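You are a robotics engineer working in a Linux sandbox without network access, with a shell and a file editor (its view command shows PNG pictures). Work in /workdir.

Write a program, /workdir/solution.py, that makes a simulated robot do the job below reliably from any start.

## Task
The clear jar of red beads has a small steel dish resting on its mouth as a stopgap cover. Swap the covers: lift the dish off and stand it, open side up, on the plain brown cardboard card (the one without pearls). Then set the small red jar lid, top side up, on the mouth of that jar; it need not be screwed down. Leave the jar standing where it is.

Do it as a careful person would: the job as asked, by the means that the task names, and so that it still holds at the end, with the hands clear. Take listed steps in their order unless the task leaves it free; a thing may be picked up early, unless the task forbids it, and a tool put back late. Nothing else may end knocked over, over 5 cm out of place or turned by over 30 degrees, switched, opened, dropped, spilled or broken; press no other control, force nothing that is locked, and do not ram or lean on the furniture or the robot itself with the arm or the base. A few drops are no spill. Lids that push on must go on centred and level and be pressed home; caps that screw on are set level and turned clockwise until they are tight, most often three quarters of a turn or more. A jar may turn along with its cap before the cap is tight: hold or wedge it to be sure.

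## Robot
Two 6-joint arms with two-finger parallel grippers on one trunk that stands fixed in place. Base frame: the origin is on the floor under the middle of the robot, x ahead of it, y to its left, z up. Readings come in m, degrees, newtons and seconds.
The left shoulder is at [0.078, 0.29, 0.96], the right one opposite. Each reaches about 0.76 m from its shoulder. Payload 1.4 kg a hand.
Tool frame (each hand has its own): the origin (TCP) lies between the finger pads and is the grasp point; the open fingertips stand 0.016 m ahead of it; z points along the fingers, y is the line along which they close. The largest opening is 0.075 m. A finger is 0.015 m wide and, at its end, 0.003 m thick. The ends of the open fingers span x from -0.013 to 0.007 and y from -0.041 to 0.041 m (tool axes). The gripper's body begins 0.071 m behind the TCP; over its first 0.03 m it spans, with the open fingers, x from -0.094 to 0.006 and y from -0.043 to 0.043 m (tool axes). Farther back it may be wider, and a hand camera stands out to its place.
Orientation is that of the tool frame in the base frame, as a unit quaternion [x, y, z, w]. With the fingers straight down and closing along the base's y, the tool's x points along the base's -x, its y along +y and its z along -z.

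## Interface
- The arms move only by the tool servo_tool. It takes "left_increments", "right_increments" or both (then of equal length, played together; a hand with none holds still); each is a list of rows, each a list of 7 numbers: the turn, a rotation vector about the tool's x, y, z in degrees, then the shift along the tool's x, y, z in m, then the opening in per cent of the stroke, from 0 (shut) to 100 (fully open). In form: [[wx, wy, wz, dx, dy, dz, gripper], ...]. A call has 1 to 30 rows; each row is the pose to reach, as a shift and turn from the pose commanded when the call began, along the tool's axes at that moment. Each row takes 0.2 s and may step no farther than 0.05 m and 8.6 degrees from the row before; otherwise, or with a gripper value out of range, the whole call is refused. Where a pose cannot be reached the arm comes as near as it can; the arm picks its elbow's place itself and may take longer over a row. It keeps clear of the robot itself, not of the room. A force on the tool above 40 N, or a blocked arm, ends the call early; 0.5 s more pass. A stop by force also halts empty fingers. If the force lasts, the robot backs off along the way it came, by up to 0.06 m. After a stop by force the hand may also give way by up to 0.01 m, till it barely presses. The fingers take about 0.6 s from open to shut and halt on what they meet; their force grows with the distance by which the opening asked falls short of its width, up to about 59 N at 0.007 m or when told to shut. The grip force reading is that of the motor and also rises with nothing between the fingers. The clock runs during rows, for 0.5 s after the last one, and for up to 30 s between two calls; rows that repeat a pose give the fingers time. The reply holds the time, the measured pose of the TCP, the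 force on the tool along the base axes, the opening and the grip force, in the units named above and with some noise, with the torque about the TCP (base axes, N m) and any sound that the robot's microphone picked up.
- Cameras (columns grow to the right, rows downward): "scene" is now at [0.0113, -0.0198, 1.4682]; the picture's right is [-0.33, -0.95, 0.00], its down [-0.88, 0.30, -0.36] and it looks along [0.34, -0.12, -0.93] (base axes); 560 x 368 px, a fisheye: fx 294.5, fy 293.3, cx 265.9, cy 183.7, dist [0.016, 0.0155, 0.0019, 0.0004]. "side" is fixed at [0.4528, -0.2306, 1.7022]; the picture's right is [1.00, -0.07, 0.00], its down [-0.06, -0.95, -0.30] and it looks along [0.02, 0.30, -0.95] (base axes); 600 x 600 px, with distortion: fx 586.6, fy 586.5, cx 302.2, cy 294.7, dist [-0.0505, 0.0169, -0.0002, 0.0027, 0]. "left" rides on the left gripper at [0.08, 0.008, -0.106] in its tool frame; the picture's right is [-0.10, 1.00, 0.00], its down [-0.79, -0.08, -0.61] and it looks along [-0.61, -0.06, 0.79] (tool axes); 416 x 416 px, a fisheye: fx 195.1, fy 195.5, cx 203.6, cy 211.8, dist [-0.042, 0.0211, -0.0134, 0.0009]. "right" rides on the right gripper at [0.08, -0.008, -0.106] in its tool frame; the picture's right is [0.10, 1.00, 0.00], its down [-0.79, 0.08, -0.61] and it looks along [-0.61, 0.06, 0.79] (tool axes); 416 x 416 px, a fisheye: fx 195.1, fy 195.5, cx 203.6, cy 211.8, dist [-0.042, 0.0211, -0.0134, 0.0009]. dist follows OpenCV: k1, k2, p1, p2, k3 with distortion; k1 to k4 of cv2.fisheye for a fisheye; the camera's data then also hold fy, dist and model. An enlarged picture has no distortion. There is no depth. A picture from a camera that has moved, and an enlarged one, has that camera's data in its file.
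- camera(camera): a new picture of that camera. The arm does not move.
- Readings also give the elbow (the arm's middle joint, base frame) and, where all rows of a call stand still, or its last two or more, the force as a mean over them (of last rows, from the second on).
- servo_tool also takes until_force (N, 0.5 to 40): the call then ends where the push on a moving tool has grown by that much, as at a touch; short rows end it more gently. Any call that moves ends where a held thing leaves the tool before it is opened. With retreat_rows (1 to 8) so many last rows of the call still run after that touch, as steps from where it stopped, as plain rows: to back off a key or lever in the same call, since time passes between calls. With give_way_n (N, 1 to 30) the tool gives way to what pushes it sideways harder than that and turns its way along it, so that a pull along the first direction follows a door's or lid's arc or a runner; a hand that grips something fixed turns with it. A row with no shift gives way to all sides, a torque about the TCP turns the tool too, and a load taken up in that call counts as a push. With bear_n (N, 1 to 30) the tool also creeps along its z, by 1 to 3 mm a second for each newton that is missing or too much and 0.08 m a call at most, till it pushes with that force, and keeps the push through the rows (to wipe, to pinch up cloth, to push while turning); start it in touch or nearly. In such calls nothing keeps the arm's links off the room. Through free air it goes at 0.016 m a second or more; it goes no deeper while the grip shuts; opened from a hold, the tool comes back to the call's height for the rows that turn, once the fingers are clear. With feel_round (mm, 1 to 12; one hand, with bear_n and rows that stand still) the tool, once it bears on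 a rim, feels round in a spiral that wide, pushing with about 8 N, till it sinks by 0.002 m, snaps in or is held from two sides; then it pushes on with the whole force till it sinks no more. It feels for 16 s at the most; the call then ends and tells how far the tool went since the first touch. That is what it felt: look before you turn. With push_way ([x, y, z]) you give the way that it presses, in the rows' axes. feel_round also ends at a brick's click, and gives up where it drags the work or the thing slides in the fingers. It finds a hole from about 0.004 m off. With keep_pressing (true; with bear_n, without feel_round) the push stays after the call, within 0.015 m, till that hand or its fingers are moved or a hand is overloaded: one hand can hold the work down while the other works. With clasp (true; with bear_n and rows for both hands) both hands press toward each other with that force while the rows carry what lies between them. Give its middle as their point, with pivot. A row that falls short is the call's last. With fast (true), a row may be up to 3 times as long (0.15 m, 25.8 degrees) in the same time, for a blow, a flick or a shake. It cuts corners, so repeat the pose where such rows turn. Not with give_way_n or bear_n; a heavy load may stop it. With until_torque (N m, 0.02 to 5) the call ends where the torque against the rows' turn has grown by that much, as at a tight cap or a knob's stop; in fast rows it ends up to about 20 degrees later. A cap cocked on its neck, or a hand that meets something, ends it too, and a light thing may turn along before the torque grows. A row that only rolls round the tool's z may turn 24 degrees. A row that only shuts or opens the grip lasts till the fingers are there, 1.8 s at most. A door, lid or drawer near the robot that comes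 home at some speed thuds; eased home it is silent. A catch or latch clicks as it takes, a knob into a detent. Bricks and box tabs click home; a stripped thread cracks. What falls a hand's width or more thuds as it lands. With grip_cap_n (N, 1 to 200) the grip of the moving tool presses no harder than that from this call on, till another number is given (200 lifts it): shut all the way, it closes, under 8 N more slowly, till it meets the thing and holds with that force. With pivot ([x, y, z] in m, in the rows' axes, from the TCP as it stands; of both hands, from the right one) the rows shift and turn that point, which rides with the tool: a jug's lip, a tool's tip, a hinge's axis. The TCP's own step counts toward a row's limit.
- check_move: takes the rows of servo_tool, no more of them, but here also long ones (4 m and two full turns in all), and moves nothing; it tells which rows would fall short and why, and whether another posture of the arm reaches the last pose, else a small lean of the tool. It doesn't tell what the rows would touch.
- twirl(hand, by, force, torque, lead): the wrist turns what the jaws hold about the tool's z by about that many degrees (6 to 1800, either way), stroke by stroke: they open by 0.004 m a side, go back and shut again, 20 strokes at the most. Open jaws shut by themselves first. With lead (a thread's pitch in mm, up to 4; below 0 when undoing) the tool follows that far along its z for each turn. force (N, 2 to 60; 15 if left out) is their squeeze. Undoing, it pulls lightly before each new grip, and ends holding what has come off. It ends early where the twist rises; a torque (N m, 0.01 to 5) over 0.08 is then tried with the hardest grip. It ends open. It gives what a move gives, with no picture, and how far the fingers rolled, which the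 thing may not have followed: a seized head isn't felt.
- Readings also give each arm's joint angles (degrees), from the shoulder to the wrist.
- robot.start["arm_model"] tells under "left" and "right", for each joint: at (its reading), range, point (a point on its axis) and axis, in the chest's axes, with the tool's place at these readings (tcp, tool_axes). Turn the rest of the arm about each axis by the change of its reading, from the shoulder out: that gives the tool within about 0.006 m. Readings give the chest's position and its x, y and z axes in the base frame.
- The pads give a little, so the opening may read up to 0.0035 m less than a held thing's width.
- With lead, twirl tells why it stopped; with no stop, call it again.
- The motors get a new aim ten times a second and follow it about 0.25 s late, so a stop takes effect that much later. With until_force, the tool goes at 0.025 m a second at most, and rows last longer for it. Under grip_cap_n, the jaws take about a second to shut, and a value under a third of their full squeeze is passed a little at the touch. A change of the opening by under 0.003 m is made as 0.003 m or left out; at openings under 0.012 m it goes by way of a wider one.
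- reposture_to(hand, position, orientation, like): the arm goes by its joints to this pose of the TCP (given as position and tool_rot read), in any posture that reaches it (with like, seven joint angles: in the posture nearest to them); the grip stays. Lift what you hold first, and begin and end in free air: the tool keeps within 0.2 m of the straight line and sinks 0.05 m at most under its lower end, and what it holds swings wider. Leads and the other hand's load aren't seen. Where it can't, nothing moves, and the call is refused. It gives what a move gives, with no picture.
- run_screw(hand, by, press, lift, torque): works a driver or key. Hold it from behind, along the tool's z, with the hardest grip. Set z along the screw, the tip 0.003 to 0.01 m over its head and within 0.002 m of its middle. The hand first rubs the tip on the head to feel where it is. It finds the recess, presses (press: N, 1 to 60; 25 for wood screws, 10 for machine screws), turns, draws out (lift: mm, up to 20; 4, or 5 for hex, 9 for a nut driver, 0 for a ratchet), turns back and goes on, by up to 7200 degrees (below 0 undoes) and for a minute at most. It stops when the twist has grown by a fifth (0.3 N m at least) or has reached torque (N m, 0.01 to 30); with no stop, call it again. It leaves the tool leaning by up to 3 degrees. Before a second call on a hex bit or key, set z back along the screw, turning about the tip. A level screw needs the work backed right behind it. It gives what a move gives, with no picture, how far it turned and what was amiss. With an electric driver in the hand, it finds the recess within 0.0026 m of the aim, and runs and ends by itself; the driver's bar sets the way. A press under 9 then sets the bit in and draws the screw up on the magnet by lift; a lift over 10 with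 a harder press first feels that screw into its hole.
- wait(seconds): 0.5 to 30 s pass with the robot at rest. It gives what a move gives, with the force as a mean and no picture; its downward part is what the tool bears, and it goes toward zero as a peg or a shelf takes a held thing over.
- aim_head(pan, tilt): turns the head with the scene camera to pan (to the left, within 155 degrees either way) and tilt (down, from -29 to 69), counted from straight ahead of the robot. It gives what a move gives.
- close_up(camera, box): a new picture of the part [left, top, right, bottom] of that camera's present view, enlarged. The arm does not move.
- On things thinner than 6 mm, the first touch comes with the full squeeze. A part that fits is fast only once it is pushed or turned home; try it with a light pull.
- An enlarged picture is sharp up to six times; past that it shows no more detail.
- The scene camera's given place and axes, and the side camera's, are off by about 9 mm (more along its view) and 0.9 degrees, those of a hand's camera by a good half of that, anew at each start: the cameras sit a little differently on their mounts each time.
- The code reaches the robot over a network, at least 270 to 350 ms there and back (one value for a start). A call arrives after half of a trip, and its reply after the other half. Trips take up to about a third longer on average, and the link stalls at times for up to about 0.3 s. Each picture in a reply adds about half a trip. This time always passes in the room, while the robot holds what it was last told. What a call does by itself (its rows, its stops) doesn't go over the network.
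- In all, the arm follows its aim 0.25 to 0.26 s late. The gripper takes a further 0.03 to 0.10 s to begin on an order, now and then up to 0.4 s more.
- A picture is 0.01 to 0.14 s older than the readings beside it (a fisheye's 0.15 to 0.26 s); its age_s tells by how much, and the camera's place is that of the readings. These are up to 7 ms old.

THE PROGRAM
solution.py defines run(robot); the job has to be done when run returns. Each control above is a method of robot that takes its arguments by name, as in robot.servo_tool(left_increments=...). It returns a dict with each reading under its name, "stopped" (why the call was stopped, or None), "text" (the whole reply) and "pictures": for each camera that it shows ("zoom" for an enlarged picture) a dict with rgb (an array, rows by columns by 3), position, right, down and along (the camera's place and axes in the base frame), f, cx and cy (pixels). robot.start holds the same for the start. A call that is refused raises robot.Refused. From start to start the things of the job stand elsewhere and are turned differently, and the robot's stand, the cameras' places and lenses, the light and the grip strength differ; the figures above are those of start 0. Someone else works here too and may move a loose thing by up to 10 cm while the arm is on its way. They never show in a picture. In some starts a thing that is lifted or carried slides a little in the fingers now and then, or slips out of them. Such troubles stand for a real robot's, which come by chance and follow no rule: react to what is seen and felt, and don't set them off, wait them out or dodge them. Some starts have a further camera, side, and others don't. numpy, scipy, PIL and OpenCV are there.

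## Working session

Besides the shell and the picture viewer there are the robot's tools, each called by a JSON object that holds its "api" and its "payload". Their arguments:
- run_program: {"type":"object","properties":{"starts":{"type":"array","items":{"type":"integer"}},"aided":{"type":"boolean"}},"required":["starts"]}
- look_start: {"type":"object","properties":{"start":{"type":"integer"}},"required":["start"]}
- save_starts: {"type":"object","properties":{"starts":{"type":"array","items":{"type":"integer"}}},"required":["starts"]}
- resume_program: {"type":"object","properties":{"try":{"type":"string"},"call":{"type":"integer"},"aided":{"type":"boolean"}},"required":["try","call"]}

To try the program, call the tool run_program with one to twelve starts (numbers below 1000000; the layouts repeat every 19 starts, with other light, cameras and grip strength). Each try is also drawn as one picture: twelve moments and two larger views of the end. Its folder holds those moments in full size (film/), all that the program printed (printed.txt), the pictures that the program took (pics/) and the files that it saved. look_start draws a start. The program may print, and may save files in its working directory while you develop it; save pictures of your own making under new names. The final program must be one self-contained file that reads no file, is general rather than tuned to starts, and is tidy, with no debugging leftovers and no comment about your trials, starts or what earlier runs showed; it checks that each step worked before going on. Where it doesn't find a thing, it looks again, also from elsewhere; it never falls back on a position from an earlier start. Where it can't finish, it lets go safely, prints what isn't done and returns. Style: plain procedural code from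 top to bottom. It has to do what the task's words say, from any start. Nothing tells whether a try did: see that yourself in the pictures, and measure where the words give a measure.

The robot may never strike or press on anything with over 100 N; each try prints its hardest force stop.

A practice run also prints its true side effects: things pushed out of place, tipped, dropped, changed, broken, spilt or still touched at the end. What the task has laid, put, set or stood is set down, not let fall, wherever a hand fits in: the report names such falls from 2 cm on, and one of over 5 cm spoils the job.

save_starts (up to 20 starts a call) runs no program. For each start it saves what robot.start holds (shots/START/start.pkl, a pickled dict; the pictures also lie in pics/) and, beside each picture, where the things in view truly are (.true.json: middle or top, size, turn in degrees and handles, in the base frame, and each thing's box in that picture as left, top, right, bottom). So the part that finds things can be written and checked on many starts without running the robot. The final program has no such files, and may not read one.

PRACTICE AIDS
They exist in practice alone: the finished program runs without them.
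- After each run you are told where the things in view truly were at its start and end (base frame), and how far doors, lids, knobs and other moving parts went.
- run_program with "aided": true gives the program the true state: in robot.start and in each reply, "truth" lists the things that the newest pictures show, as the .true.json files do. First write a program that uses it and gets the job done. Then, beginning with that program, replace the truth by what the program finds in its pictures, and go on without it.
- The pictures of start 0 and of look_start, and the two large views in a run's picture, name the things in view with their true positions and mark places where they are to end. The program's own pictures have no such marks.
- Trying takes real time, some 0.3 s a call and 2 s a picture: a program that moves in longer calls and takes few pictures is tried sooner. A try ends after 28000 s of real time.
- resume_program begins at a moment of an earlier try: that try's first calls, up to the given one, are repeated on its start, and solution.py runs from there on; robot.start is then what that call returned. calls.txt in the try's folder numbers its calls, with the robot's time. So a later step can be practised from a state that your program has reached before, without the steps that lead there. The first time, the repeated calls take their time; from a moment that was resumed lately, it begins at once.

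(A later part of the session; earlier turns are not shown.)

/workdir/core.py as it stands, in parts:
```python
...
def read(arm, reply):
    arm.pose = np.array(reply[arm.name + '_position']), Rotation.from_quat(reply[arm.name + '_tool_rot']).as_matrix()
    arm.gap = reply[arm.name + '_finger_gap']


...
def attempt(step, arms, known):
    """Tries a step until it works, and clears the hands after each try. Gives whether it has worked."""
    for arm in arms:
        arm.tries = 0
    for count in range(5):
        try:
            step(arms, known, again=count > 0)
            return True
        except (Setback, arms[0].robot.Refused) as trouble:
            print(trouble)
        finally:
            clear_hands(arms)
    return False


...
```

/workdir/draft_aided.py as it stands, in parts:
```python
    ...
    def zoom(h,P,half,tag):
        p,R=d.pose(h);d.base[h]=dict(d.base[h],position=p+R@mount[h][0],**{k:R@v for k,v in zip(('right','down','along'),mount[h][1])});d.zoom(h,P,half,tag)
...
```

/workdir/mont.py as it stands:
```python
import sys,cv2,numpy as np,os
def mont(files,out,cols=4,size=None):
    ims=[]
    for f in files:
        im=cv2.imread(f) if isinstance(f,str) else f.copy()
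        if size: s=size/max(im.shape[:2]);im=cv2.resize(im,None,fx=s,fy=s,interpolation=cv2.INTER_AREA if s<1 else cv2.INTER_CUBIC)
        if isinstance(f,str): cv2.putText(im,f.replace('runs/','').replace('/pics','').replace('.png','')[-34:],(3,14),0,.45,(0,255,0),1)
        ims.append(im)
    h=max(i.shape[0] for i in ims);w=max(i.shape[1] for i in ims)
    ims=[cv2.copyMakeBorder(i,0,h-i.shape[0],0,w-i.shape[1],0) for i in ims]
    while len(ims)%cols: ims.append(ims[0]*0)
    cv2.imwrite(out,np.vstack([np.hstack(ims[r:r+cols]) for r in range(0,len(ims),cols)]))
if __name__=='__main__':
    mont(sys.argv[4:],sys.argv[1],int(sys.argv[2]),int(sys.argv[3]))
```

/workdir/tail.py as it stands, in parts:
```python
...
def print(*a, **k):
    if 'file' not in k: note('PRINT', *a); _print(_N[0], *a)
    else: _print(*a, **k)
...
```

View /workdir/pics/m.png

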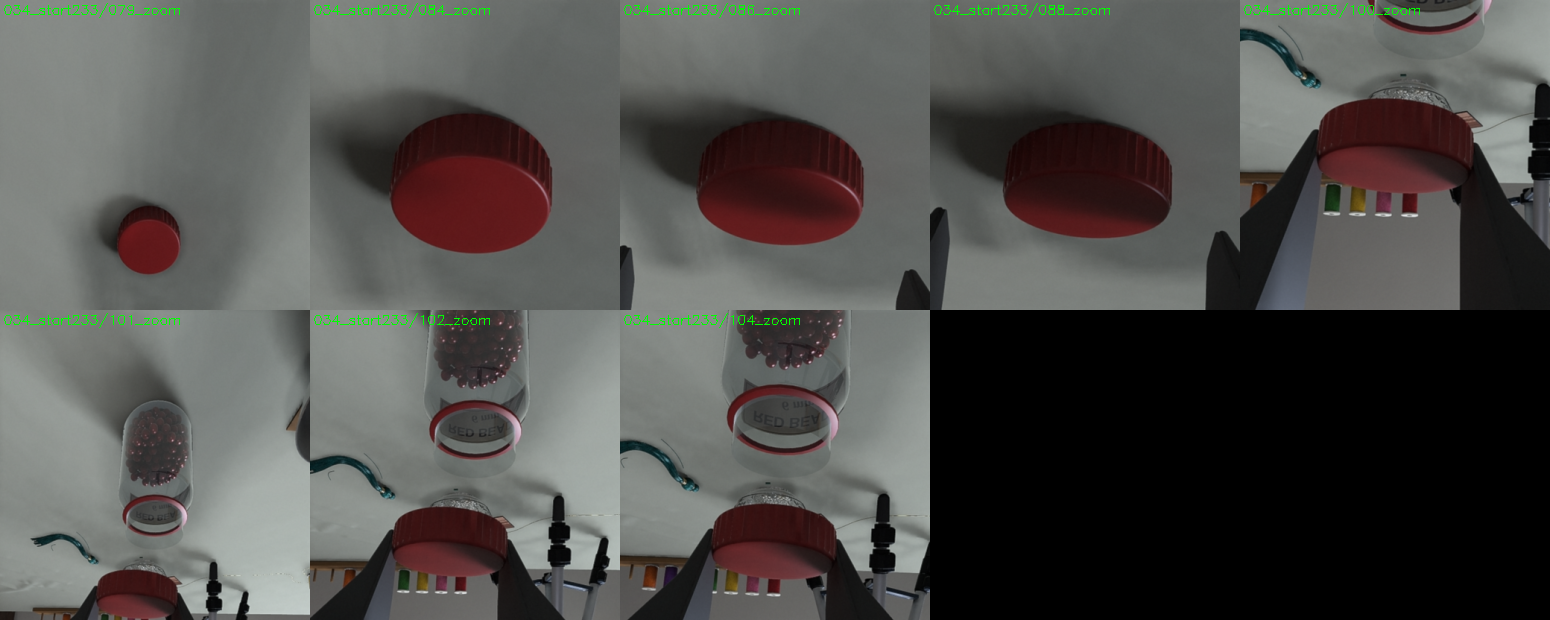

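```bash
cd /workdir && P=runs/034_start233/pics; F=$(ls $P/*_zoom.png | awk -F/ '{n=substr($NF,1,3)+0; if(n>=105 && n<=131) print}'); echo $F | wc -w; python mont.py pics/m.png 4 385 $(echo $F | cut -d' ' -f1-12); cat core.py tail.py > solution.py
```

```text
9
```

View /workdir/pics/m.png

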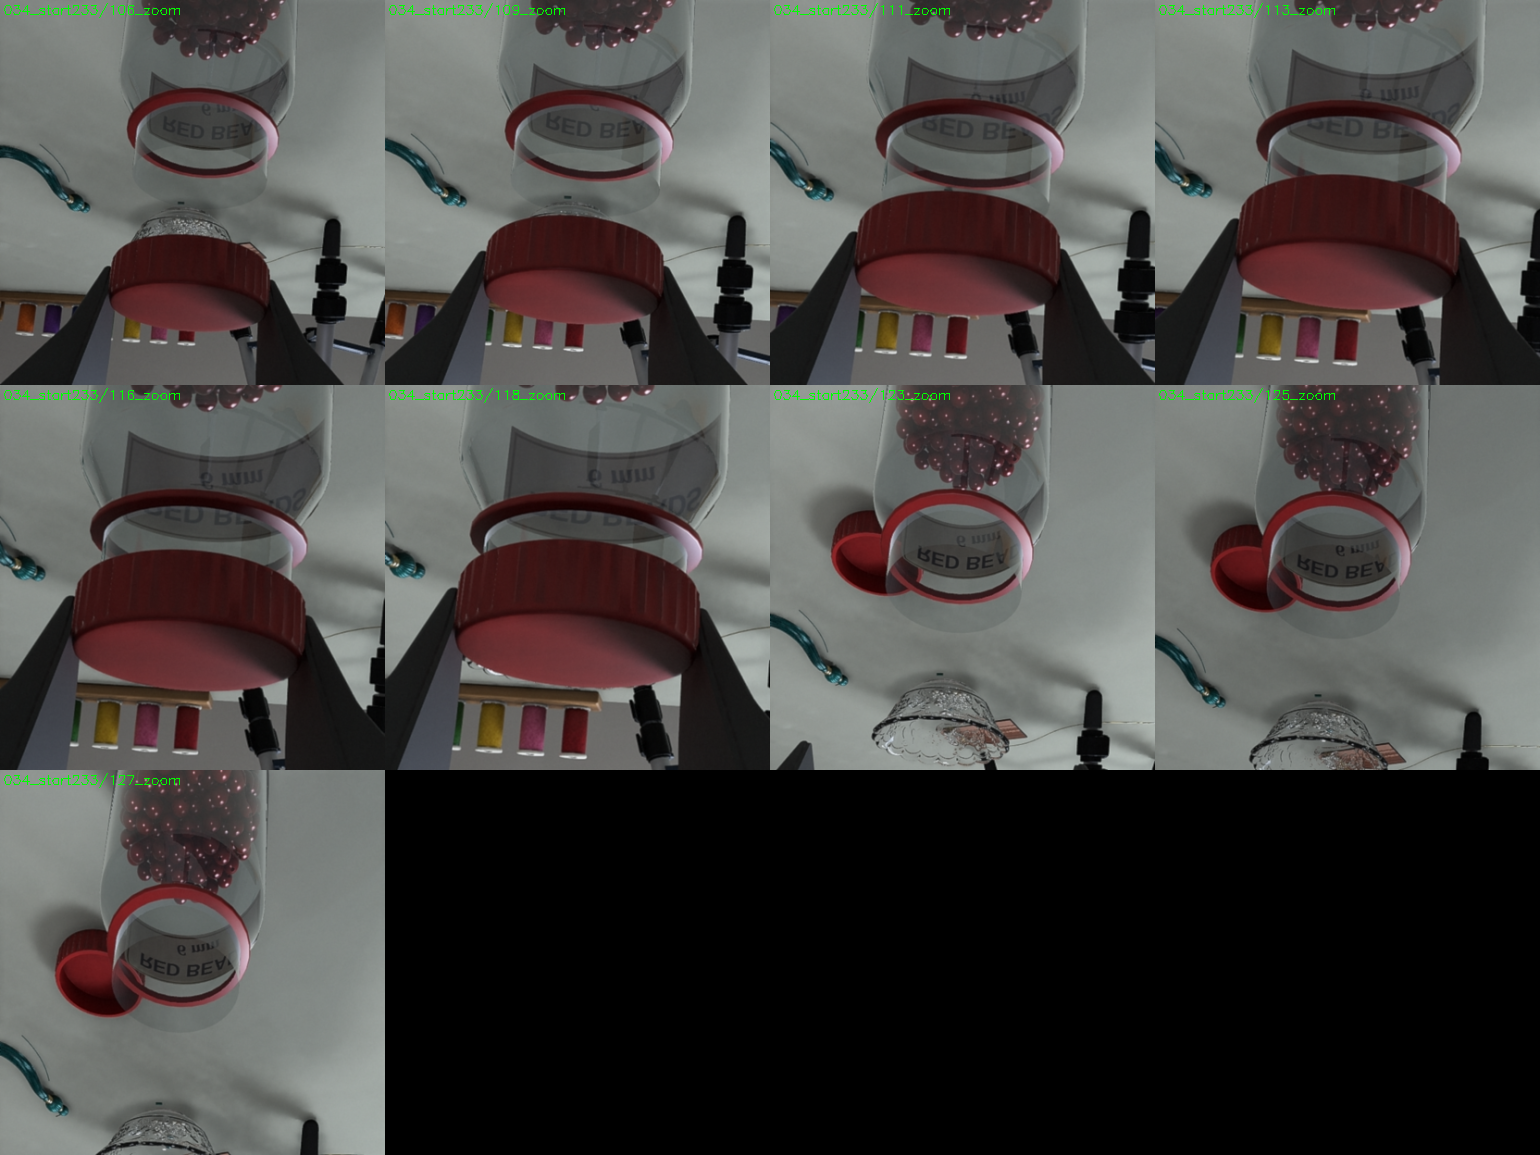

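```bash
cd /workdir && sed 's/for count in range(5):/for count in range(1):/' core.py > /tmp/c1.py && cat /tmp/c1.py tail.py > solution.py && cat runs/034_start233/printed.txt | head; ls runs/034_start233/film; cat dg.py
```

```text
the lid does not sit level and down on the neck
the lid does not go onto the neck
the left hand is held up by something
the right hand is held up by something
the left hand is held up by something
Not done: the dish is on the card, but the lid is not on the jar.
00_0s.png
01_38s.png
02_69s.png
03_115s.png
04_167s.png
05_257s.png
06_354s.png
07_447s.png
08_554s.png
09_649s.png
10_759s.png
11_877s.png
import sys,glob,re,collections
for d in sorted(glob.glob('runs/%s_*'%sys.argv[1])):
    L=open(d+'/notes.txt').read().splitlines()
    sh=collections.defaultdict(list)
    for l in L:
        m=re.search(r' fit \d+ (\S+)<\S+ (\S+) share (\S+)',l)
        if m and m[1]!='hunt': sh[m[1][:5]+':'+m[2][:3]].append(float(m[3]))
    picks=[re.search(r'tilt (\d+)',l)[1]+(l.split()[3][0] if ' PICK ' in l else '') for l in L if ' PICK' in l]
    off=[l for l in L if 'OFFSET' in l]
    last=re.sub(r'\s+',' ',off[-1].split('OFFSET')[1].split('jar')[0]) if off else ''
    s=int(d.split('start')[1])
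    print(s,'L%d'%(s%19),'/'.join(picks),'looks',len(off),'lift',sum(l.endswith(' LIFT') for l in L),'insp',len(sh['stand:dis']),len(sh['stand:lid']),last,' '.join('%s %.2f'%(k,min(v)) for k,v in sh.items() if v and min(v)<0.72))
```

{"api": "run_program", "payload": {"starts": [233], "aided": true}}

```text
start 233: the program ran to its end; ended at 131 s after 105 calls; force stops 0; side effects: none; picture: runs/035_start233/film.png
truly, at the start (base frame, m): steel dish middle [0.53, 0.033, 0.865], turned 144.0 degrees; plain winding card middle [0.406, 0.098, 0.761], turned -143.0 degrees; jar lid middle [0.599, -0.193, 0.766], turned -45.0 degrees; red bead jar middle [0.53, 0.033, 0.804], turned 144.0 degrees; teal floss middle [0.382, 0.34, 0.761]; teal floss reel middle [0.307, 0.385, 0.786], turned -45.0 degrees; upper front lock middle [0.643, 0.265, 0.831], turned to -0.0 degrees (shut 0.0, open 80.0); lower front lock middle [0.638, 0.259, 0.805], turned to -0.0 degrees (shut 0.0, open 80.0); winder spindle middle [0.29, 0.488, 0.784], turned to 0.0 degrees (shut 0.0, open 360.0); front leg section middle [0.658, 0.281, 0.867], slid to -0.0 (shut 0.0, open 0.15); front leg foot section middle [0.654, 0.275, 0.846], slid to -0.0 (shut 0.0, open 0.15); front tripod leg middle [0.67, 0.294, 0.919], turned to -0.0 degrees (shut -1.0, open 16.0); gold thread reel middle [0.538, 0.431, 0.786], turned -45.0 degrees; front leg brace middle [0.68, 0.303, 0.846], turned to 0.0 degrees (shut -2.0, open 60.0); gold thread middle [0.549, 0.428, 0.76]; tilt lock knob middle [0.687, 0.336, 1.096], turned to 0.0 degrees (shut 0.0, open 120.0)
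truly, at the end (base frame, m): steel dish middle [0.409, 0.097, 0.779], turned 146.0 degrees; plain winding card middle [0.406, 0.098, 0.761], turned -143.0 degrees; jar lid middle [0.53, 0.034, 0.848], turned -20.0 degrees; red bead jar middle [0.53, 0.034, 0.804], turned 143.0 degrees; teal floss reel middle [0.307, 0.385, 0.786], turned -45.0 degrees; winder spindle middle [0.29, 0.488, 0.784], turned to 0.0 degrees (shut 0.0, open 360.0); winder crank middle [0.231, 0.547, 0.781], turned to 0.0 degrees (shut 0.0, open 360.0); teal floss middle [0.382, 0.34, 0.761]; thimble middle [0.343, 0.612, 0.771], turned -45.0 degrees; gold thread reel middle [0.538, 0.431, 0.786], turned -45.0 degrees; teaspoon middle [0.378, 0.675, 0.767], turned -33.0 degrees; gold thread middle [0.549, 0.428, 0.76]
truly, parts that move: upper front lock turns from 0 (shut) to 80 (open) degrees: -0 at the start, -0 to -0 on the way, -0 at the end; lower front lock turns from 0 (shut) to 80 (open) degrees: -0 at the start, -0 to -0 on the way, -0 at the end; winder spindle turns from 0 (shut) to 360 (open) degrees: 0 at the start, 0 to 0 on the way, 0 at the end; front leg section slides from 0 (shut) to 150 (open) mm: -0 at the start, -0 to -0 on the way, -0 at the end; front leg foot section slides from 0 (shut) to 150 (open) mm: -0 at the start, -0 to -0 on the way, -0 at the end; front tripod leg turns from -1 (shut) to 16 (open) degrees: -0 at the start, -0 to -0 on the way, -0 at the end; front leg brace turns from -2 (shut) to 60 (open) degrees: 0 at the start, 0 to 0 on the way, 0 at the end; tilt lock knob turns from 0 (shut) to 120 (open) degrees: 0 at the start, 0 to 0 on the way, 0 at the end
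105 Done: the dish stands on the card and the lid sits on the jar.
```

```bash
cd /workdir && awk '$1>=84' runs/035_start233/notes.txt | grep -v " fit " | cut -c1-170 | head -30; cat > solution.py <<'E'
import numpy as np
from scipy.spatial.transform import Rotation as R
def show(tag, r):
    print(tag, np.round(np.array(r['right_position'])*1000,1), 'gap', r['right_finger_gap'], 'F', r['right_force'], 'grip', r['right_gripper_force'], [s for s in r['text'].split('\n') if 'sound' in s.lower() or 'thud' in s])
    for t in r.get('truth', []):
        if t['name'] in ('jar lid', 'red bead jar') and t['centre'][1] < 0.4: print('   ', t['name'], t['centre'], t.get('tilt'))
def run(robot):
    show('start', robot.start)
    show('cam', robot.camera(camera='right'))
    r = robot.servo_tool(right_increments=[[0,0,0,0,0,0,90]]*4); show('open', r)
    r = robot.camera(camera='right'); show('cam', r)
    A = R.from_quat(r['right_tool_rot']).as_matrix()
    for i in range(4):
        r = robot.servo_tool(right_increments=[[0,0,0,*(A.T@[0,0,0.012]),90]]); show('up', r)
        show('cam', robot.camera(camera='right'))
E
```

```text
84 OFFSET [-3.4  0.6 32.7] lid tilt [-5.3 -0.2] jar [-2.8  0.1] grip [ 5.7  0.  19.2]
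85   move steer r at [526.   42.2 904.7] by [ 6.3  3.9 -3. ] lead [-0.5  0.1 -8.6] gap 44.4 elb 60
86 OFFSET [ 3.8  0.6 29.2] lid tilt [-7.   0.1] jar [-2.8  0.1] grip [ 5.7  0.  19.2]
87   move steer r at [522.4  39.4 893. ] by [ -3.1  -2.2 -11.3] lead [-0.4 -1.  -6.9] gap 44.4 elb 62
88 OFFSET [-1.2  1.7 17.2] lid tilt [-6.2  0.1] jar [-2.7  0.1] grip [ 5.8  0.  19. ]
89   move steer r at [521.9  38.3 887.7] by [ 0.4 -0.4 -3.9] lead [ 0.7 -1.6 -8.5] gap 44.4 elb 63
90 OFFSET [-2.   1.6 12.4] lid tilt [-6.2  0. ] jar [-2.7  0.1] grip [ 5.7  0.1 19.2]
91   move steer r at [521.7  36.5 879.1] by [ 0.5 -1.2 -8.2] lead [ 1.7 -0.5 -4.7] gap 44.4 elb 63
92 OFFSET [-3.7  0.6  3.7] lid tilt [-5.3 -0.2] jar [-2.7  0.2] grip [ 5.7  0.1 19.3]
93   move steer r at [521.8  36.5 875.8] by [ 1.2  0.6 -3. ] lead [ 2.8  0.3 -4.4] gap 44.4 elb 62
94 OFFSET [-3.5  0.2  0.7] lid tilt [-5.1 -0.1] jar [-2.8  0.1] grip [ 5.6  0.1 19.4]
95   move steer r at [524.4  38.1 871.7] by [ 3.1  2.3 -4.1] lead [ 2.1  0.3 -3.2] gap 44.4 elb 62
96 OFFSET [ 0.6  0.1 -4.1] lid tilt [-4.  -0.2] jar [-3.7 -0.5] grip [ 5.7  0.1 19.2]
97   move steer r at [524.4  38.9 871. ] by [ 1.   1.2 -0.7] lead [ 2.1 -0.1 -5.4] gap 44.4 elb 62
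98 OFFSET [ 1.   0.1 -5. ] lid tilt [-4.  -0.3] jar [-3.7 -0.5] grip [ 5.7  0.1 19.2]
99   move release r at [524.4  39.  871. ] by [0.7 0.7 0. ] lead [ 2.1 -0.2 -5.4] gap 67.4 elb 62
100   move rise r at [522.2  38.5 919.3] by [-2.2 -0.5 48.3] lead [ 2.2  0.5 11.7] gap 67.4 elb 53
101   move release r at [523.   38.2 920.5] by [ 0.8 -0.3  1.2] lead [ 1.4  0.8 10.5] gap 74.5 elb 53
102 INSPECT lid True
103   move travel l at [ 221.   420.5 1031.3] by [0.1 0.9 0.5] lead [-1.  -0.5 -1.3] gap 75.0 elb 90
104   move rise r at [521.9  35.9 949.5] by [-0.5 -1.6 29.1] lead [ 0.5  1.6 10.5] gap 74.5 elb 48
105   move travel r at [ 219.  -420.  1027.7] by [-302.9 -455.9   78.2] lead [1.  0.  2.3] gap 74.5 elb 92
105 PRINT Done: the dish stands on the card and the lid sits on the jar.
```

{"api": "resume_program", "payload": {"try": "034_start233", "call": 100, "aided": true}}

```text
start 233: the program crashed; ended at 118 s after 1 calls; force stops 0; side effects: red jar/cap is still touched; picture: runs/036_start233/film.png
truly, at the start (base frame, m): steel dish middle [0.53, 0.033, 0.865], turned 144.0 degrees; plain winding card middle [0.406, 0.098, 0.761], turned -143.0 degrees; jar lid middle [0.599, -0.193, 0.766], turned -45.0 degrees; red bead jar middle [0.53, 0.033, 0.804], turned 144.0 degrees; teal floss middle [0.382, 0.34, 0.761]; teal floss reel middle [0.307, 0.385, 0.786], turned -45.0 degrees; upper front lock middle [0.643, 0.265, 0.831], turned to -0.0 degrees (shut 0.0, open 80.0); lower front lock middle [0.638, 0.259, 0.805], turned to -0.0 degrees (shut 0.0, open 80.0); winder spindle middle [0.29, 0.488, 0.784], turned to 0.0 degrees (shut 0.0, open 360.0); front leg section middle [0.658, 0.281, 0.867], slid to -0.0 (shut 0.0, open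 0.15); front leg foot section middle [0.654, 0.275, 0.846], slid to -0.0 (shut 0.0, open 0.15); front tripod leg middle [0.67, 0.294, 0.919], turned to -0.0 degrees (shut -1.0, open 16.0); gold thread reel middle [0.538, 0.431, 0.786], turned -45.0 degrees; front leg brace middle [0.68, 0.303, 0.846], turned to 0.0 degrees (shut -2.0, open 60.0); gold thread middle [0.549, 0.428, 0.76]; tilt lock knob middle [0.687, 0.336, 1.096], turned to 0.0 degrees (shut 0.0, open 120.0)
truly, at the end (base frame, m): steel dish middle [0.411, 0.096, 0.779], turned 145.0 degrees; plain winding card middle [0.406, 0.098, 0.761], turned -143.0 degrees; jar lid middle [0.529, 0.032, 0.85], turned -19.0 degrees; red bead jar middle [0.529, 0.033, 0.804], turned 143.0 degrees; floss strand middle [0.721, 0.06, 0.76]; tassel floss middle [0.738, 0.035, 0.763]; tassel floss middle [0.739, 0.034, 0.761]; tassel floss middle [0.74, 0.034, 0.762]; tassel floss middle [0.74, 0.036, 0.763]; tassel floss middle [0.743, 0.035, 0.763]; tassel floss middle [0.743, 0.039, 0.763]; tassel floss middle [0.744, 0.04, 0.763]; tassel floss middle [0.746, 0.035, 0.763]; tassel floss middle [0.747, 0.039, 0.763]; tassel floss middle [0.748, 0.035, 0.761]; tassel floss middle [0.752, 0.037, 0.762]
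truly, parts that move: upper front lock turns from 0 (shut) to 80 (open) degrees: -0 at the start, -0 to -0 on the way, -0 at the end; lower front lock turns from 0 (shut) to 80 (open) degrees: -0 at the start, -0 to -0 on the way, -0 at the end; winder spindle turns from 0 (shut) to 360 (open) degrees: 0 at the start, 0 to 0 on the way, 0 at the end; front leg section slides from 0 (shut) to 150 (open) mm: -0 at the start, -0 to -0 on the way, -0 at the end; front leg foot section slides from 0 (shut) to 150 (open) mm: -0 at the start, -0 to -0 on the way, -0 at the end; front tripod leg turns from -1 (shut) to 16 (open) degrees: -0 at the start, -0 to -0 on the way, -0 at the end; front leg brace turns from -2 (shut) to 60 (open) degrees: 0 at the start, 0 to 0 on the way, 0 at the end; tilt lock knob turns from 0 (shut) to 120 (open) degrees: 0 at the start, 0 to 0 on the way, 0 at the end
start [523.4  39.9 870.2] gap 0.0444 F [-6.0, -3.7, 0.3] grip 28.8 []
    jar lid [0.529, 0.032, 0.85] 5
    red bead jar [0.529, 0.033, 0.804] 0
Traceback (most recent call last):
  File "solution.py", line 9, in run
    show('cam', robot.camera(camera='right'))
    ~~~~^^^^^^^^^^^^^^^^^^^^^^^^^^^^^^^^^^^^^
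  File "solution.py", line 4, in show
    print(tag, np.round(np.array(r['right_position'])*1000,1), 'gap', r['right_finger_gap'], 'F', r['right_force'], 'grip', r['right_gripper_force'], [s for s in r['text'].split('\n') if 'sound' in s.lower() or 'thud' in s])
                                 ~^^^^^^^^^^^^^^^^^^
KeyError: 'right_position'
```

```bash
cd /workdir && cat > solution.py <<'E'
import numpy as np
from scipy.spatial.transform import Rotation as R
def show(tag, r):
    if 'right_position' in r: print(tag, np.round(np.array(r['right_position'])*1000,1), 'gap', r['right_finger_gap'], 'F', r['right_force'], 'grip', r['right_gripper_force'], [s for s in r['text'].split('\n') if 'sound' in s.lower() or 'thud' in s])
    for t in r.get('truth', []):
        if t['name'] in ('jar lid', 'red bead jar') and t['centre'][1] < 0.4: print('   ', t['name'], t['centre'], t.get('tilt'))
def run(robot):
    show('start', robot.start)
    r = robot.servo_tool(right_increments=[[0,0,0,0,0,0,90]]*4); show('open', r)
    show('cam', robot.camera(camera='right'))
    A = R.from_quat(r['right_tool_rot']).as_matrix()
    r = robot.servo_tool(right_increments=[[0,0,0,*(A.T@[0,0,0.012*i]),90] for i in range(1,6)]); show('up', r)
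    show('cam', robot.camera(camera='right'))
E
```

```text
(no output)
```

{"api": "resume_program", "payload": {"try": "034_start233", "call": 100, "aided": true}}

```text
start 233: the program ran to its end; ended at 122 s after 4 calls; force stops 0; side effects: red jar/cap was dropped, not set down; picture: runs/037_start233/film.png
truly, at the start (base frame, m): steel dish middle [0.53, 0.033, 0.865], turned 144.0 degrees; plain winding card middle [0.406, 0.098, 0.761], turned -143.0 degrees; jar lid middle [0.599, -0.193, 0.766], turned -45.0 degrees; red bead jar middle [0.53, 0.033, 0.804], turned 144.0 degrees; teal floss middle [0.382, 0.34, 0.761]; teal floss reel middle [0.307, 0.385, 0.786], turned -45.0 degrees; upper front lock middle [0.643, 0.265, 0.831], turned to -0.0 degrees (shut 0.0, open 80.0); lower front lock middle [0.638, 0.259, 0.805], turned to -0.0 degrees (shut 0.0, open 80.0); winder spindle middle [0.29, 0.488, 0.784], turned to 0.0 degrees (shut 0.0, open 360.0); front leg section middle [0.658, 0.281, 0.867], slid to -0.0 (shut 0.0, open 0.15); front leg foot section middle [0.654, 0.275, 0.846], slid to -0.0 (shut 0.0, open 0.15); front tripod leg middle [0.67, 0.294, 0.919], turned to -0.0 degrees (shut -1.0, open 16.0); gold thread reel middle [0.538, 0.431, 0.786], turned -45.0 degrees; front leg brace middle [0.68, 0.303, 0.846], turned to 0.0 degrees (shut -2.0, open 60.0); gold thread middle [0.549, 0.428, 0.76]; tilt lock knob middle [0.687, 0.336, 1.096], turned to 0.0 degrees (shut 0.0, open 120.0)
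truly, at the end (base frame, m): 
truly, parts that move: upper front lock turns from 0 (shut) to 80 (open) degrees: -0 at the start, -0 to -0 on the way, -0 at the end; lower front lock turns from 0 (shut) to 80 (open) degrees: -0 at the start, -0 to -0 on the way, -0 at the end; winder spindle turns from 0 (shut) to 360 (open) degrees: 0 at the start, 0 to 0 on the way, 0 at the end; front leg section slides from 0 (shut) to 150 (open) mm: -0 at the start, -0 to -0 on the way, -0 at the end; front leg foot section slides from 0 (shut) to 150 (open) mm: -0 at the start, -0 to -0 on the way, -0 at the end; front tripod leg turns from -1 (shut) to 16 (open) degrees: -0 at the start, -0 to -0 on the way, -0 at the end; front leg brace turns from -2 (shut) to 60 (open) degrees: 0 at the start, 0 to 0 on the way, 0 at the end; tilt lock knob turns from 0 (shut) to 120 (open) degrees: 0 at the start, 0 to 0 on the way, 0 at the end
start [523.5  39.9 870.2] gap 0.0444 F [-4.6, -3.5, 0.5] grip 28.2 []
    jar lid [0.529, 0.032, 0.85] 5
    red bead jar [0.529, 0.033, 0.804] 0
open [525.2  41.9 872.6] gap 0.0674 F [-2.4, -2.1, 1.1] grip 0.0 []
up [525.3  40.6 916.2] gap 0.0674 F [3.0, 1.2, -1.6] grip 0.0 []
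```

```bash
cd /workdir && ls runs/037_start233/pics runs/037_start233/film; python - <<'E'
import cv2,glob
from mont import mont
ims=[]
for f in sorted(glob.glob('runs/037_start233/pics/*right.png')):
    ims.append(cv2.imread(f)[40:260,100:320])
ims+= [cv2.imread(f) for f in sorted(glob.glob('runs/037_start233/pics/*zoom.png'))]
mont(ims,'pics/m.png',4,385)
E
```

```text
runs/037_start233/film:
00_117s.png
01_117s.png
02_117s.png
03_117s.png
04_117s.png
05_117s.png
06_122s.png
07_122s.png
08_122s.png
09_122s.png
10_122s.png
11_122s.png

runs/037_start233/pics:
121_zoom.json
121_zoom.png
123_right.json
123_right.png
125_right.json
125_right.png
```

View /workdir/pics/m.png

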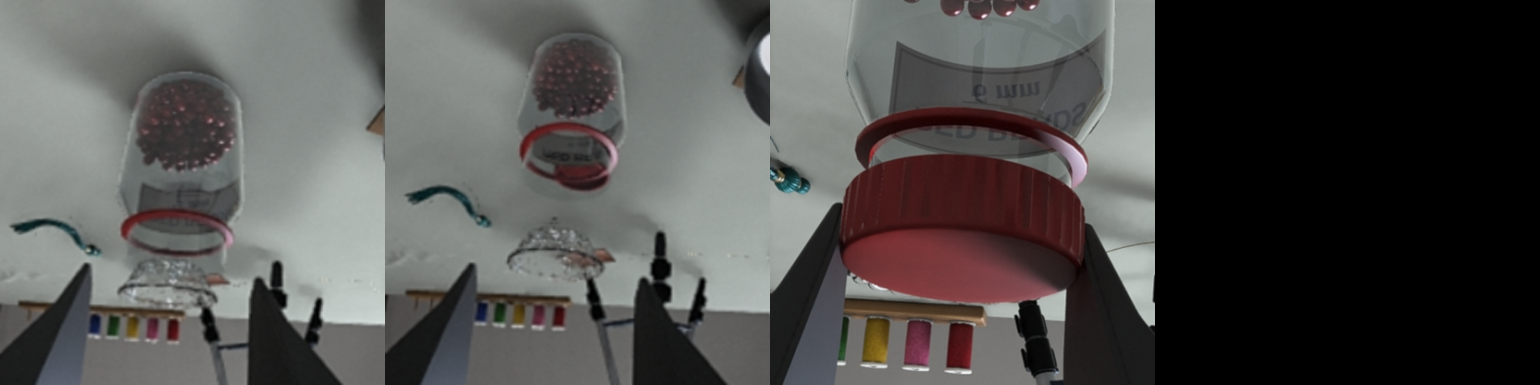

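```bash
cd /workdir && cat > probe.py <<'E'
import numpy as np
from scipy.spatial.transform import Rotation as R
def show(tag, r):
    if 'right_position' in r: print(tag, np.round(np.array(r['right_position'])*1000,1), 'gap', r['right_finger_gap'], 'F', r['right_force'], 'grip', r['right_gripper_force'], r['stopped'])
    for t in r.get('truth', []):
        if t['name'] in ('jar lid', 'red bead jar') and t['centre'][1] < 0.4: print('   ', t['name'], t['centre'], t.get('tilt'), end='')
    if r.get('truth'): print()
def peek(robot): show('cam', robot.close_up(camera='right', box=[130,80,290,240]))
E
cat probe.py - > solution.py <<'E'
def run(robot):
    print(robot.start['text'][:50]); print([t for t in robot.start['truth'] if t['name']=='jar lid'])
    show('start', robot.start)
    for cap in (15, 6):
        r = robot.servo_tool(right_increments=[[0,0,0,0,0,0,0]]*2, grip_cap_n=cap); show('cap', r); peek(robot)
    for o in (59, 63, 68, 90):
        r = robot.servo_tool(right_increments=[[0,0,0,0,0,0,o]]*2); show('open', r); peek(robot)
    print(r['text'])
E
```

```text
(no output)
```

{"api": "resume_program", "payload": {"try": "034_start233", "call": 100, "aided": true}}

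```text
start 233: the program ran to its end; ended at 129 s after 12 calls; force stops 0; side effects: none; picture: runs/038_start233/film.png
truly, at the start (base frame, m): steel dish middle [0.53, 0.033, 0.865], turned 144.0 degrees; plain winding card middle [0.406, 0.098, 0.761], turned -143.0 degrees; jar lid middle [0.599, -0.193, 0.766], turned -45.0 degrees; red bead jar middle [0.53, 0.033, 0.804], turned 144.0 degrees; teal floss middle [0.382, 0.34, 0.761]; teal floss reel middle [0.307, 0.385, 0.786], turned -45.0 degrees; upper front lock middle [0.643, 0.265, 0.831], turned to -0.0 degrees (shut 0.0, open 80.0); lower front lock middle [0.638, 0.259, 0.805], turned to -0.0 degrees (shut 0.0, open 80.0); winder spindle middle [0.29, 0.488, 0.784], turned to 0.0 degrees (shut 0.0, open 360.0); front leg section middle [0.658, 0.281, 0.867], slid to -0.0 (shut 0.0, open 0.15); front leg foot section middle [0.654, 0.275, 0.846], slid to -0.0 (shut 0.0, open 0.15); front tripod leg middle [0.67, 0.294, 0.919], turned to -0.0 degrees (shut -1.0, open 16.0); gold thread reel middle [0.538, 0.431, 0.786], turned -45.0 degrees; front leg brace middle [0.68, 0.303, 0.846], turned to 0.0 degrees (shut -2.0, open 60.0); gold thread middle [0.549, 0.428, 0.76]; tilt lock knob middle [0.687, 0.336, 1.096], turned to 0.0 degrees (shut 0.0, open 120.0)
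truly, at the end (base frame, m): steel dish middle [0.411, 0.096, 0.779], turned 145.0 degrees; plain winding card middle [0.406, 0.098, 0.761], turned -143.0 degrees; jar lid middle [0.529, 0.033, 0.848], turned -19.0 degrees; red bead jar middle [0.529, 0.033, 0.804], turned 143.0 degrees; floss strand middle [0.721, 0.06, 0.76]; tassel floss middle [0.738, 0.035, 0.763]; tassel floss middle [0.739, 0.034, 0.761]; tassel floss middle [0.74, 0.034, 0.762]; tassel floss middle [0.74, 0.036, 0.763]; tassel floss middle [0.743, 0.035, 0.763]; tassel floss middle [0.743, 0.039, 0.763]; tassel floss middle [0.744, 0.04, 0.763]; tassel floss middle [0.746, 0.035, 0.763]; tassel floss middle [0.747, 0.039, 0.763]; tassel floss middle [0.748, 0.035, 0.761]; tassel floss middle [0.752, 0.037, 0.762]
truly, parts that move: upper front lock turns from 0 (shut) to 80 (open) degrees: -0 at the start, -0 to -0 on the way, -0 at the end; lower front lock turns from 0 (shut) to 80 (open) degrees: -0 at the start, -0 to -0 on the way, -0 at the end; winder spindle turns from 0 (shut) to 360 (open) degrees: 0 at the start, 0 to 0 on the way, 0 at the end; front leg section slides from 0 (shut) to 150 (open) mm: -0 at the start, -0 to -0 on the way, -0 at the end; front leg foot section slides from 0 (shut) to 150 (open) mm: -0 at the start, -0 to -0 on the way, -0 at the end; front tripod leg turns from -1 (shut) to 16 (open) degrees: -0 at the start, -0 to -0 on the way, -0 at the end; front leg brace turns from -2 (shut) to 60 (open) degrees: 0 at the start, 0 to 0 on the way, 0 at the end; tilt lock knob turns from 0 (shut) to 120 (open) degrees: 0 at the start, 0 to 0 on the way, 0 at the end
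own
[{'name': 'jar lid', 'centre': [0.529, 0.032, 0.85], 'size': [0.046, 0.046, 0.013], 'yaw': -19.0, 'tilt': 5, 'foot_top_z': [0.841, 0.859]}]
start [523.5  39.9 870.2] gap 0.0444 F [-4.6, -3.5, 0.5] grip 28.2 None
    jar lid [0.529, 0.032, 0.85] 5    red bead jar [0.529, 0.033, 0.804] 0
cap [524.4  41.1 871.6] gap 0.0444 F [-1.3, -1.3, 1.0] grip 17.6 None
    jar lid [0.53, 0.034, 0.852] 5    red bead jar [0.53, 0.033, 0.804] 0
    jar lid [0.53, 0.034, 0.852] 5    red bead jar [0.53, 0.033, 0.804] 0
cap [524.3  41.2 871.4] gap 0.0449 F [-3.2, -3.1, -0.1] grip 7.8 None
    jar lid [0.53, 0.034, 0.852] 5    red bead jar [0.53, 0.033, 0.804] 0
    jar lid [0.53, 0.034, 0.852] 5    red bead jar [0.53, 0.033, 0.804] 0
open [524.3  41.3 871.4] gap 0.0449 F [-3.3, -2.3, 0.7] grip 7.3 None
    jar lid [0.53, 0.034, 0.852] 5    red bead jar [0.53, 0.033, 0.804] 0
    jar lid [0.53, 0.034, 0.852] 5    red bead jar [0.53, 0.034, 0.804] 0
open [524.6  41.2 871.3] gap 0.046 F [-5.0, -2.2, 1.2] grip 0.0 None
    jar lid [0.529, 0.033, 0.848] 0    red bead jar [0.529, 0.033, 0.804] 0
    jar lid [0.529, 0.033, 0.848] 0    red bead jar [0.529, 0.033, 0.804] 0
open [524.5  41.4 871.5] gap 0.0508 F [-2.0, -2.1, -0.2] grip 0.0 None
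    jar lid [0.529, 0.033, 0.848] 0    red bead jar [0.529, 0.033, 0.804] 0
    jar lid [0.529, 0.033, 0.848] 0    red bead jar [0.529, 0.033, 0.804] 0
open [524.7  41.2 871.5] gap 0.0679 F [-2.3, -1.3, 0.8] grip 0.0 None
    jar lid [0.529, 0.033, 0.848] 0    red bead jar [0.529, 0.033, 0.804] 0
    jar lid [0.529, 0.033, 0.848] 0    red bead jar [0.529, 0.033, 0.804] 0
time: 128.1
left_position: [0.2198, 0.4193, 1.0293]
left_tool_rot: [-0.258, 0.962, 0.02, 0.087]
left_force: [-0.3, -1.6, -1.0]
left_mean force: [-0.74, -0.88, -0.83]
left_ft_torque: [0.01, -0.04, 0.02]
left_finger_gap: 0.0745
left_gripper_force: 0.1
left_joint angles: [-36.6, -14.4, 0.0, 104.8, 79.4, 88.5, -6.4]
left_elbow: [0.023, 0.2732, 1.216]
right_position: [0.5247, 0.0412, 0.8715]
right_tool_rot: [-0.298, 0.882, 0.096, 0.353]
right_force: [-2.3, -1.3, 0.8]
right_mean force: [-2.48, -2.07, 0.4]
right_ft_torque: [-0.04, -0.01, 0.01]
right_finger_gap: 0.0679
right_gripper_force: 0.0
right_joint angles: [37.0, 44.2, 0.0, 76.1, 16.9, 92.1, -1.2]
right_elbow: [0.223, -0.1769, 1.149]
right joints allow a turn about the tool's z of: [120.0, -120.0]
chest position: [-0.0001, 0.0001, 0.96]
chest axes: [[1.0, 0.0, 0.0], [0.0, 1.0, 0.0], [0.0, 0.0, 1.0]]
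head pan, tilt: [3.0, 57.9]
```

```bash
cd /workdir && cat probe.py - > solution.py <<'E'
def run(robot):
    r = robot.servo_tool(right_increments=[[0,0,0,0,0,0,0]]*2); show('hold', r)
    r = robot.servo_tool(right_increments=[[0,0,0,0,0,0,90]]*4); show('open', r); peek(robot)
E
```

```text
(no output)
```

{"api": "resume_program", "payload": {"try": "034_start233", "call": 100, "aided": true}}

```text
start 233: the program ran to its end; ended at 121 s after 3 calls; force stops 0; side effects: none; picture: runs/039_start233/film.png
truly, at the start (base frame, m): steel dish middle [0.53, 0.033, 0.865], turned 144.0 degrees; plain winding card middle [0.406, 0.098, 0.761], turned -143.0 degrees; jar lid middle [0.599, -0.193, 0.766], turned -45.0 degrees; red bead jar middle [0.53, 0.033, 0.804], turned 144.0 degrees; teal floss middle [0.382, 0.34, 0.761]; teal floss reel middle [0.307, 0.385, 0.786], turned -45.0 degrees; upper front lock middle [0.643, 0.265, 0.831], turned to -0.0 degrees (shut 0.0, open 80.0); lower front lock middle [0.638, 0.259, 0.805], turned to -0.0 degrees (shut 0.0, open 80.0); winder spindle middle [0.29, 0.488, 0.784], turned to 0.0 degrees (shut 0.0, open 360.0); front leg section middle [0.658, 0.281, 0.867], slid to -0.0 (shut 0.0, open 0.15); front leg foot section middle [0.654, 0.275, 0.846], slid to -0.0 (shut 0.0, open 0.15); front tripod leg middle [0.67, 0.294, 0.919], turned to -0.0 degrees (shut -1.0, open 16.0); gold thread reel middle [0.538, 0.431, 0.786], turned -45.0 degrees; front leg brace middle [0.68, 0.303, 0.846], turned to 0.0 degrees (shut -2.0, open 60.0); gold thread middle [0.549, 0.428, 0.76]; tilt lock knob middle [0.687, 0.336, 1.096], turned to 0.0 degrees (shut 0.0, open 120.0)
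truly, at the end (base frame, m): steel dish middle [0.411, 0.096, 0.779], turned 145.0 degrees; plain winding card middle [0.406, 0.098, 0.761], turned -143.0 degrees; jar lid middle [0.526, 0.029, 0.848], turned -26.0 degrees; red bead jar middle [0.526, 0.029, 0.804], turned 144.0 degrees; floss strand middle [0.721, 0.06, 0.76]; tassel floss middle [0.738, 0.035, 0.763]; tassel floss middle [0.739, 0.034, 0.761]; tassel floss middle [0.74, 0.034, 0.762]; tassel floss middle [0.74, 0.036, 0.763]; tassel floss middle [0.743, 0.035, 0.763]; tassel floss middle [0.743, 0.039, 0.763]; tassel floss middle [0.744, 0.04, 0.763]; tassel floss middle [0.746, 0.035, 0.763]; tassel floss middle [0.747, 0.039, 0.763]; tassel floss middle [0.748, 0.035, 0.761]; tassel floss middle [0.752, 0.037, 0.762]
truly, parts that move: upper front lock turns from 0 (shut) to 80 (open) degrees: -0 at the start, -0 to -0 on the way, -0 at the end; lower front lock turns from 0 (shut) to 80 (open) degrees: -0 at the start, -0 to -0 on the way, -0 at the end; winder spindle turns from 0 (shut) to 360 (open) degrees: 0 at the start, 0 to 0 on the way, 0 at the end; front leg section slides from 0 (shut) to 150 (open) mm: -0 at the start, -0 to -0 on the way, -0 at the end; front leg foot section slides from 0 (shut) to 150 (open) mm: -0 at the start, -0 to -0 on the way, -0 at the end; front tripod leg turns from -1 (shut) to 16 (open) degrees: -0 at the start, -0 to -0 on the way, -0 at the end; front leg brace turns from -2 (shut) to 60 (open) degrees: 0 at the start, 0 to 0 on the way, 0 at the end; tilt lock knob turns from 0 (shut) to 120 (open) degrees: 0 at the start, 0 to 0 on the way, 0 at the end
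hold [523.6  40.  870.2] gap 0.0444 F [-5.5, -4.1, 0.1] grip 29.4 None
    jar lid [0.529, 0.032, 0.85] 5    red bead jar [0.529, 0.033, 0.804] 0
open [524.9  41.8 871.9] gap 0.0674 F [-5.4, -3.2, -0.1] grip 0.1 None
    jar lid [0.526, 0.029, 0.848] 0    red bead jar [0.526, 0.029, 0.804] 0
    jar lid [0.526, 0.029, 0.848] 0    red bead jar [0.526, 0.029, 0.804] 0
```

```bash
cd /workdir && cat probe.py - > solution.py <<'E'
def run(robot):
    r = robot.servo_tool(right_increments=[[0,0,0,0,0,0,63]]*2); show('open', r); peek(robot)
    r = robot.servo_tool(right_increments=[[0,0,0,0,0,0,90]]*2); show('open', r); peek(robot)
E
```

```text
(no output)
```

{"api": "resume_program", "payload": {"try": "034_start233", "call": 100, "aided": true}}

```text
start 233: the program ran to its end; ended at 121 s after 4 calls; force stops 0; side effects: red jar/cap was dropped, not set down; picture: runs/040_start233/film.png
truly, at the start (base frame, m): steel dish middle [0.53, 0.033, 0.865], turned 144.0 degrees; plain winding card middle [0.406, 0.098, 0.761], turned -143.0 degrees; jar lid middle [0.599, -0.193, 0.766], turned -45.0 degrees; red bead jar middle [0.53, 0.033, 0.804], turned 144.0 degrees; teal floss middle [0.382, 0.34, 0.761]; teal floss reel middle [0.307, 0.385, 0.786], turned -45.0 degrees; upper front lock middle [0.643, 0.265, 0.831], turned to -0.0 degrees (shut 0.0, open 80.0); lower front lock middle [0.638, 0.259, 0.805], turned to -0.0 degrees (shut 0.0, open 80.0); winder spindle middle [0.29, 0.488, 0.784], turned to 0.0 degrees (shut 0.0, open 360.0); front leg section middle [0.658, 0.281, 0.867], slid to -0.0 (shut 0.0, open 0.15); front leg foot section middle [0.654, 0.275, 0.846], slid to -0.0 (shut 0.0, open 0.15); front tripod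 leg middle [0.67, 0.294, 0.919], turned to -0.0 degrees (shut -1.0, open 16.0); gold thread reel middle [0.538, 0.431, 0.786], turned -45.0 degrees; front leg brace middle [0.68, 0.303, 0.846], turned to 0.0 degrees (shut -2.0, open 60.0); gold thread middle [0.549, 0.428, 0.76]; tilt lock knob middle [0.687, 0.336, 1.096], turned to 0.0 degrees (shut 0.0, open 120.0)
truly, at the end (base frame, m): 
truly, parts that move: upper front lock turns from 0 (shut) to 80 (open) degrees: -0 at the start, -0 to -0 on the way, -0 at the end; lower front lock turns from 0 (shut) to 80 (open) degrees: -0 at the start, -0 to -0 on the way, -0 at the end; winder spindle turns from 0 (shut) to 360 (open) degrees: 0 at the start, 0 to 0 on the way, 0 at the end; front leg section slides from 0 (shut) to 150 (open) mm: -0 at the start, -0 to -0 on the way, -0 at the end; front leg foot section slides from 0 (shut) to 150 (open) mm: -0 at the start, -0 to -0 on the way, -0 at the end; front tripod leg turns from -1 (shut) to 16 (open) degrees: -0 at the start, -0 to -0 on the way, -0 at the end; front leg brace turns from -2 (shut) to 60 (open) degrees: 0 at the start, 0 to 0 on the way, 0 at the end; tilt lock knob turns from 0 (shut) to 120 (open) degrees: 0 at the start, 0 to 0 on the way, 0 at the end
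open [525.   42.1 872.5] gap 0.0476 F [-2.1, -2.1, 1.9] grip 0.0 None
open [526.7  43.  873.6] gap 0.0674 F [-1.0, -1.8, 1.0] grip 0.1 None
```

```bash
cd /workdir && python - <<'E'
import glob,re,numpy as np
def vec(s): return np.array([float(x) for x in re.findall(r'-?\d+\.?\d*',s)])
for d in sorted(glob.glob('runs/02[78]_*')+glob.glob('runs/03[0-5]_*')):
    try: L=open(d+'/notes.txt').read().splitlines()
    except Exception: continue
    off=None;prev=None;steps=[]
    for l in L:
        if 'OFFSET' in l: prev=off; off=l
        if 'move steer' in l: st=l
        if 'move release' in l and off and 'gap 6' in l and int(l.split()[0])-int(off.split()[0])<3:
            o=vec(off.split('OFFSET')[1]); by=vec(l.split(' by ')[1])[:6]; sb=vec(st.split(' by ')[1])
            print(d[5:].replace('_start',':').ljust(8),'off %4.1f %4.1f %4.1f tilt %4.1f %4.1f'%tuple(o[:5]),'| step z %4.1f'%sb[2],'| kick %4.1f %4.1f %4.1f'%tuple(by[:3]),'lead z %.1f'%by[5], 'gap',sb[6])
E
```

```text
027:135  off -0.7  0.0 -4.5 tilt -5.8 -0.5 | step z -3.2 | kick  0.4 -0.7 -2.7 lead z -4.7 gap 44.5
027:146  off -1.1 -0.3 -4.6 tilt -5.7 -0.1 | step z -0.3 | kick -0.1  0.4  1.3 lead z -8.0 gap 44.5
027:150  off -0.3  0.0 -4.6 tilt -6.2  0.0 | step z -0.2 | kick -0.5  0.9 -1.3 lead z -7.0 gap 44.6
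027:165  off -0.2 -1.7 -5.1 tilt -4.6 -0.6 | step z  4.8 | kick -0.1  0.1 -0.3 lead z -8.2 gap 44.5
027:165  off -4.5  7.7 -5.5 tilt -8.3  7.0 | step z  3.9 | kick  0.5 -0.2  0.1 lead z -9.9 gap 44.2
027:165  off  8.1 -8.5 -6.5 tilt -7.7  7.3 | step z  5.2 | kick -0.2 -0.1 -0.5 lead z -9.2 gap 44.5
028:141  off -1.3  0.0 -4.9 tilt -5.6 -0.0 | step z -2.8 | kick -0.6  0.1 -1.0 lead z -4.0 gap 44.5
028:143  off -2.3 -0.0 -4.3 tilt -6.0 -0.3 | step z -2.7 | kick  1.2 -0.2 -3.0 lead z -8.1 gap 44.4
028:165  off -2.1  0.3 -3.9 tilt -7.1  0.6 | step z -0.9 | kick -0.1  1.0  0.6 lead z -8.4 gap 44.5
028:184  off  1.7 -0.3 -4.7 tilt -5.5  0.1 | step z -2.1 | kick  0.7  0.4  0.9 lead z -7.1 gap 44.3
028:203  off -1.2 -0.1 -4.5 tilt -6.1 -0.2 | step z -3.4 | kick  0.8  0.0  0.4 lead z -7.4 gap 44.5
030:133  off -0.9 -0.1 -5.2 tilt -4.7  0.3 | step z -1.3 | kick  0.4 -0.3 -1.4 lead z -8.1 gap 44.5
030:152  off -2.1 -0.0 -4.5 tilt -6.1  0.1 | step z -1.6 | kick  0.7  0.0 -0.2 lead z -6.3 gap 44.5
030:171  off -2.3  0.0 -4.5 tilt -6.4  0.2 | step z -2.4 | kick  0.4  0.6  0.7 lead z -9.3 gap 44.5
030:190  off -2.0 -0.3 -4.8 tilt -6.0  0.6 | step z -1.2 | kick  1.9  1.1  1.2 lead z -8.9 gap 44.5
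030:209  off -1.4 -0.3 -4.8 tilt -5.4  0.4 | step z -3.0 | kick  0.8  0.4 -1.9 lead z -5.7 gap 44.6
030:228  off -0.5  0.0 -5.0 tilt -5.2  0.2 | step z -3.3 | kick  2.0  0.5  0.8 lead z -7.3 gap 44.6
031:134  off  1.7  0.1 -6.3 tilt -5.1  0.2 | step z -3.0 | kick  0.5 -0.5 -3.2 lead z -6.9 gap 44.4
031:136  off  0.7 -0.0 -5.6 tilt -4.8  0.1 | step z -1.9 | kick  0.7 -0.2 -0.8 lead z -7.9 gap 44.7
031:137  off -0.5  0.0 -4.6 tilt -5.5 -0.6 | step z -1.4 | kick  0.4 -0.3 -3.6 lead z -4.7 gap 44.5
031:138  off  1.3  0.1 -6.1 tilt -4.9  0.5 | step z -3.9 | kick  0.2 -0.2  0.3 lead z -8.3 gap 44.5
031:139  off -0.2 -0.0 -4.9 tilt -5.2  0.1 | step z -3.5 | kick  0.5 -0.5 -2.4 lead z -5.0 gap 44.4
031:140  off  0.1  0.1 -4.8 tilt -5.7 -0.1 | step z -2.7 | kick  0.0 -0.7 -1.1 lead z -6.7 gap 44.1
031:142  off -1.3  0.0 -4.4 tilt -5.7 -0.2 | step z  0.4 | kick -0.4  0.6  0.5 lead z -9.1 gap 44.5
031:144  off  0.5  0.1 -5.5 tilt -4.7 -0.3 | step z -2.7 | kick  0.1  0.7 -0.4 lead z -5.4 gap 44.5
031:145  off  0.2 -0.0 -5.2 tilt -4.6  0.0 | step z -2.4 | kick  0.8  0.7  0.3 lead z -7.1 gap 44.4
031:147  off  0.1 -0.0 -5.0 tilt -5.5  0.2 | step z -1.1 | kick  0.9  0.3  0.4 lead z -8.2 gap 44.5
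031:148  off  0.2  0.1 -5.5 tilt -5.4  0.3 | step z -1.5 | kick  0.1  0.6  0.2 lead z -6.8 gap 44.5
031:149  off -1.8 -0.1 -4.6 tilt -6.1  0.7 | step z -3.4 | kick  0.9  0.2 -1.0 lead z -1.5 gap 44.6
035:233  off  1.0  0.1 -5.0 tilt -4.0 -0.3 | step z -0.7 | kick  0.7  0.7  0.0 lead z -5.4 gap 44.4
```

```bash
cd /workdir && cat probe.py - > solution.py <<'E'
def run(robot):
    r = robot.servo_tool(right_increments=[[0,0,0,0,0,0,0]]*2, grip_cap_n=5); show('cap', r); peek(robot)
    r = robot.servo_tool(right_increments=[[0,0,0,0,0,0,90]]*4); show('open', r); peek(robot)
E
```

```text
(no output)
```

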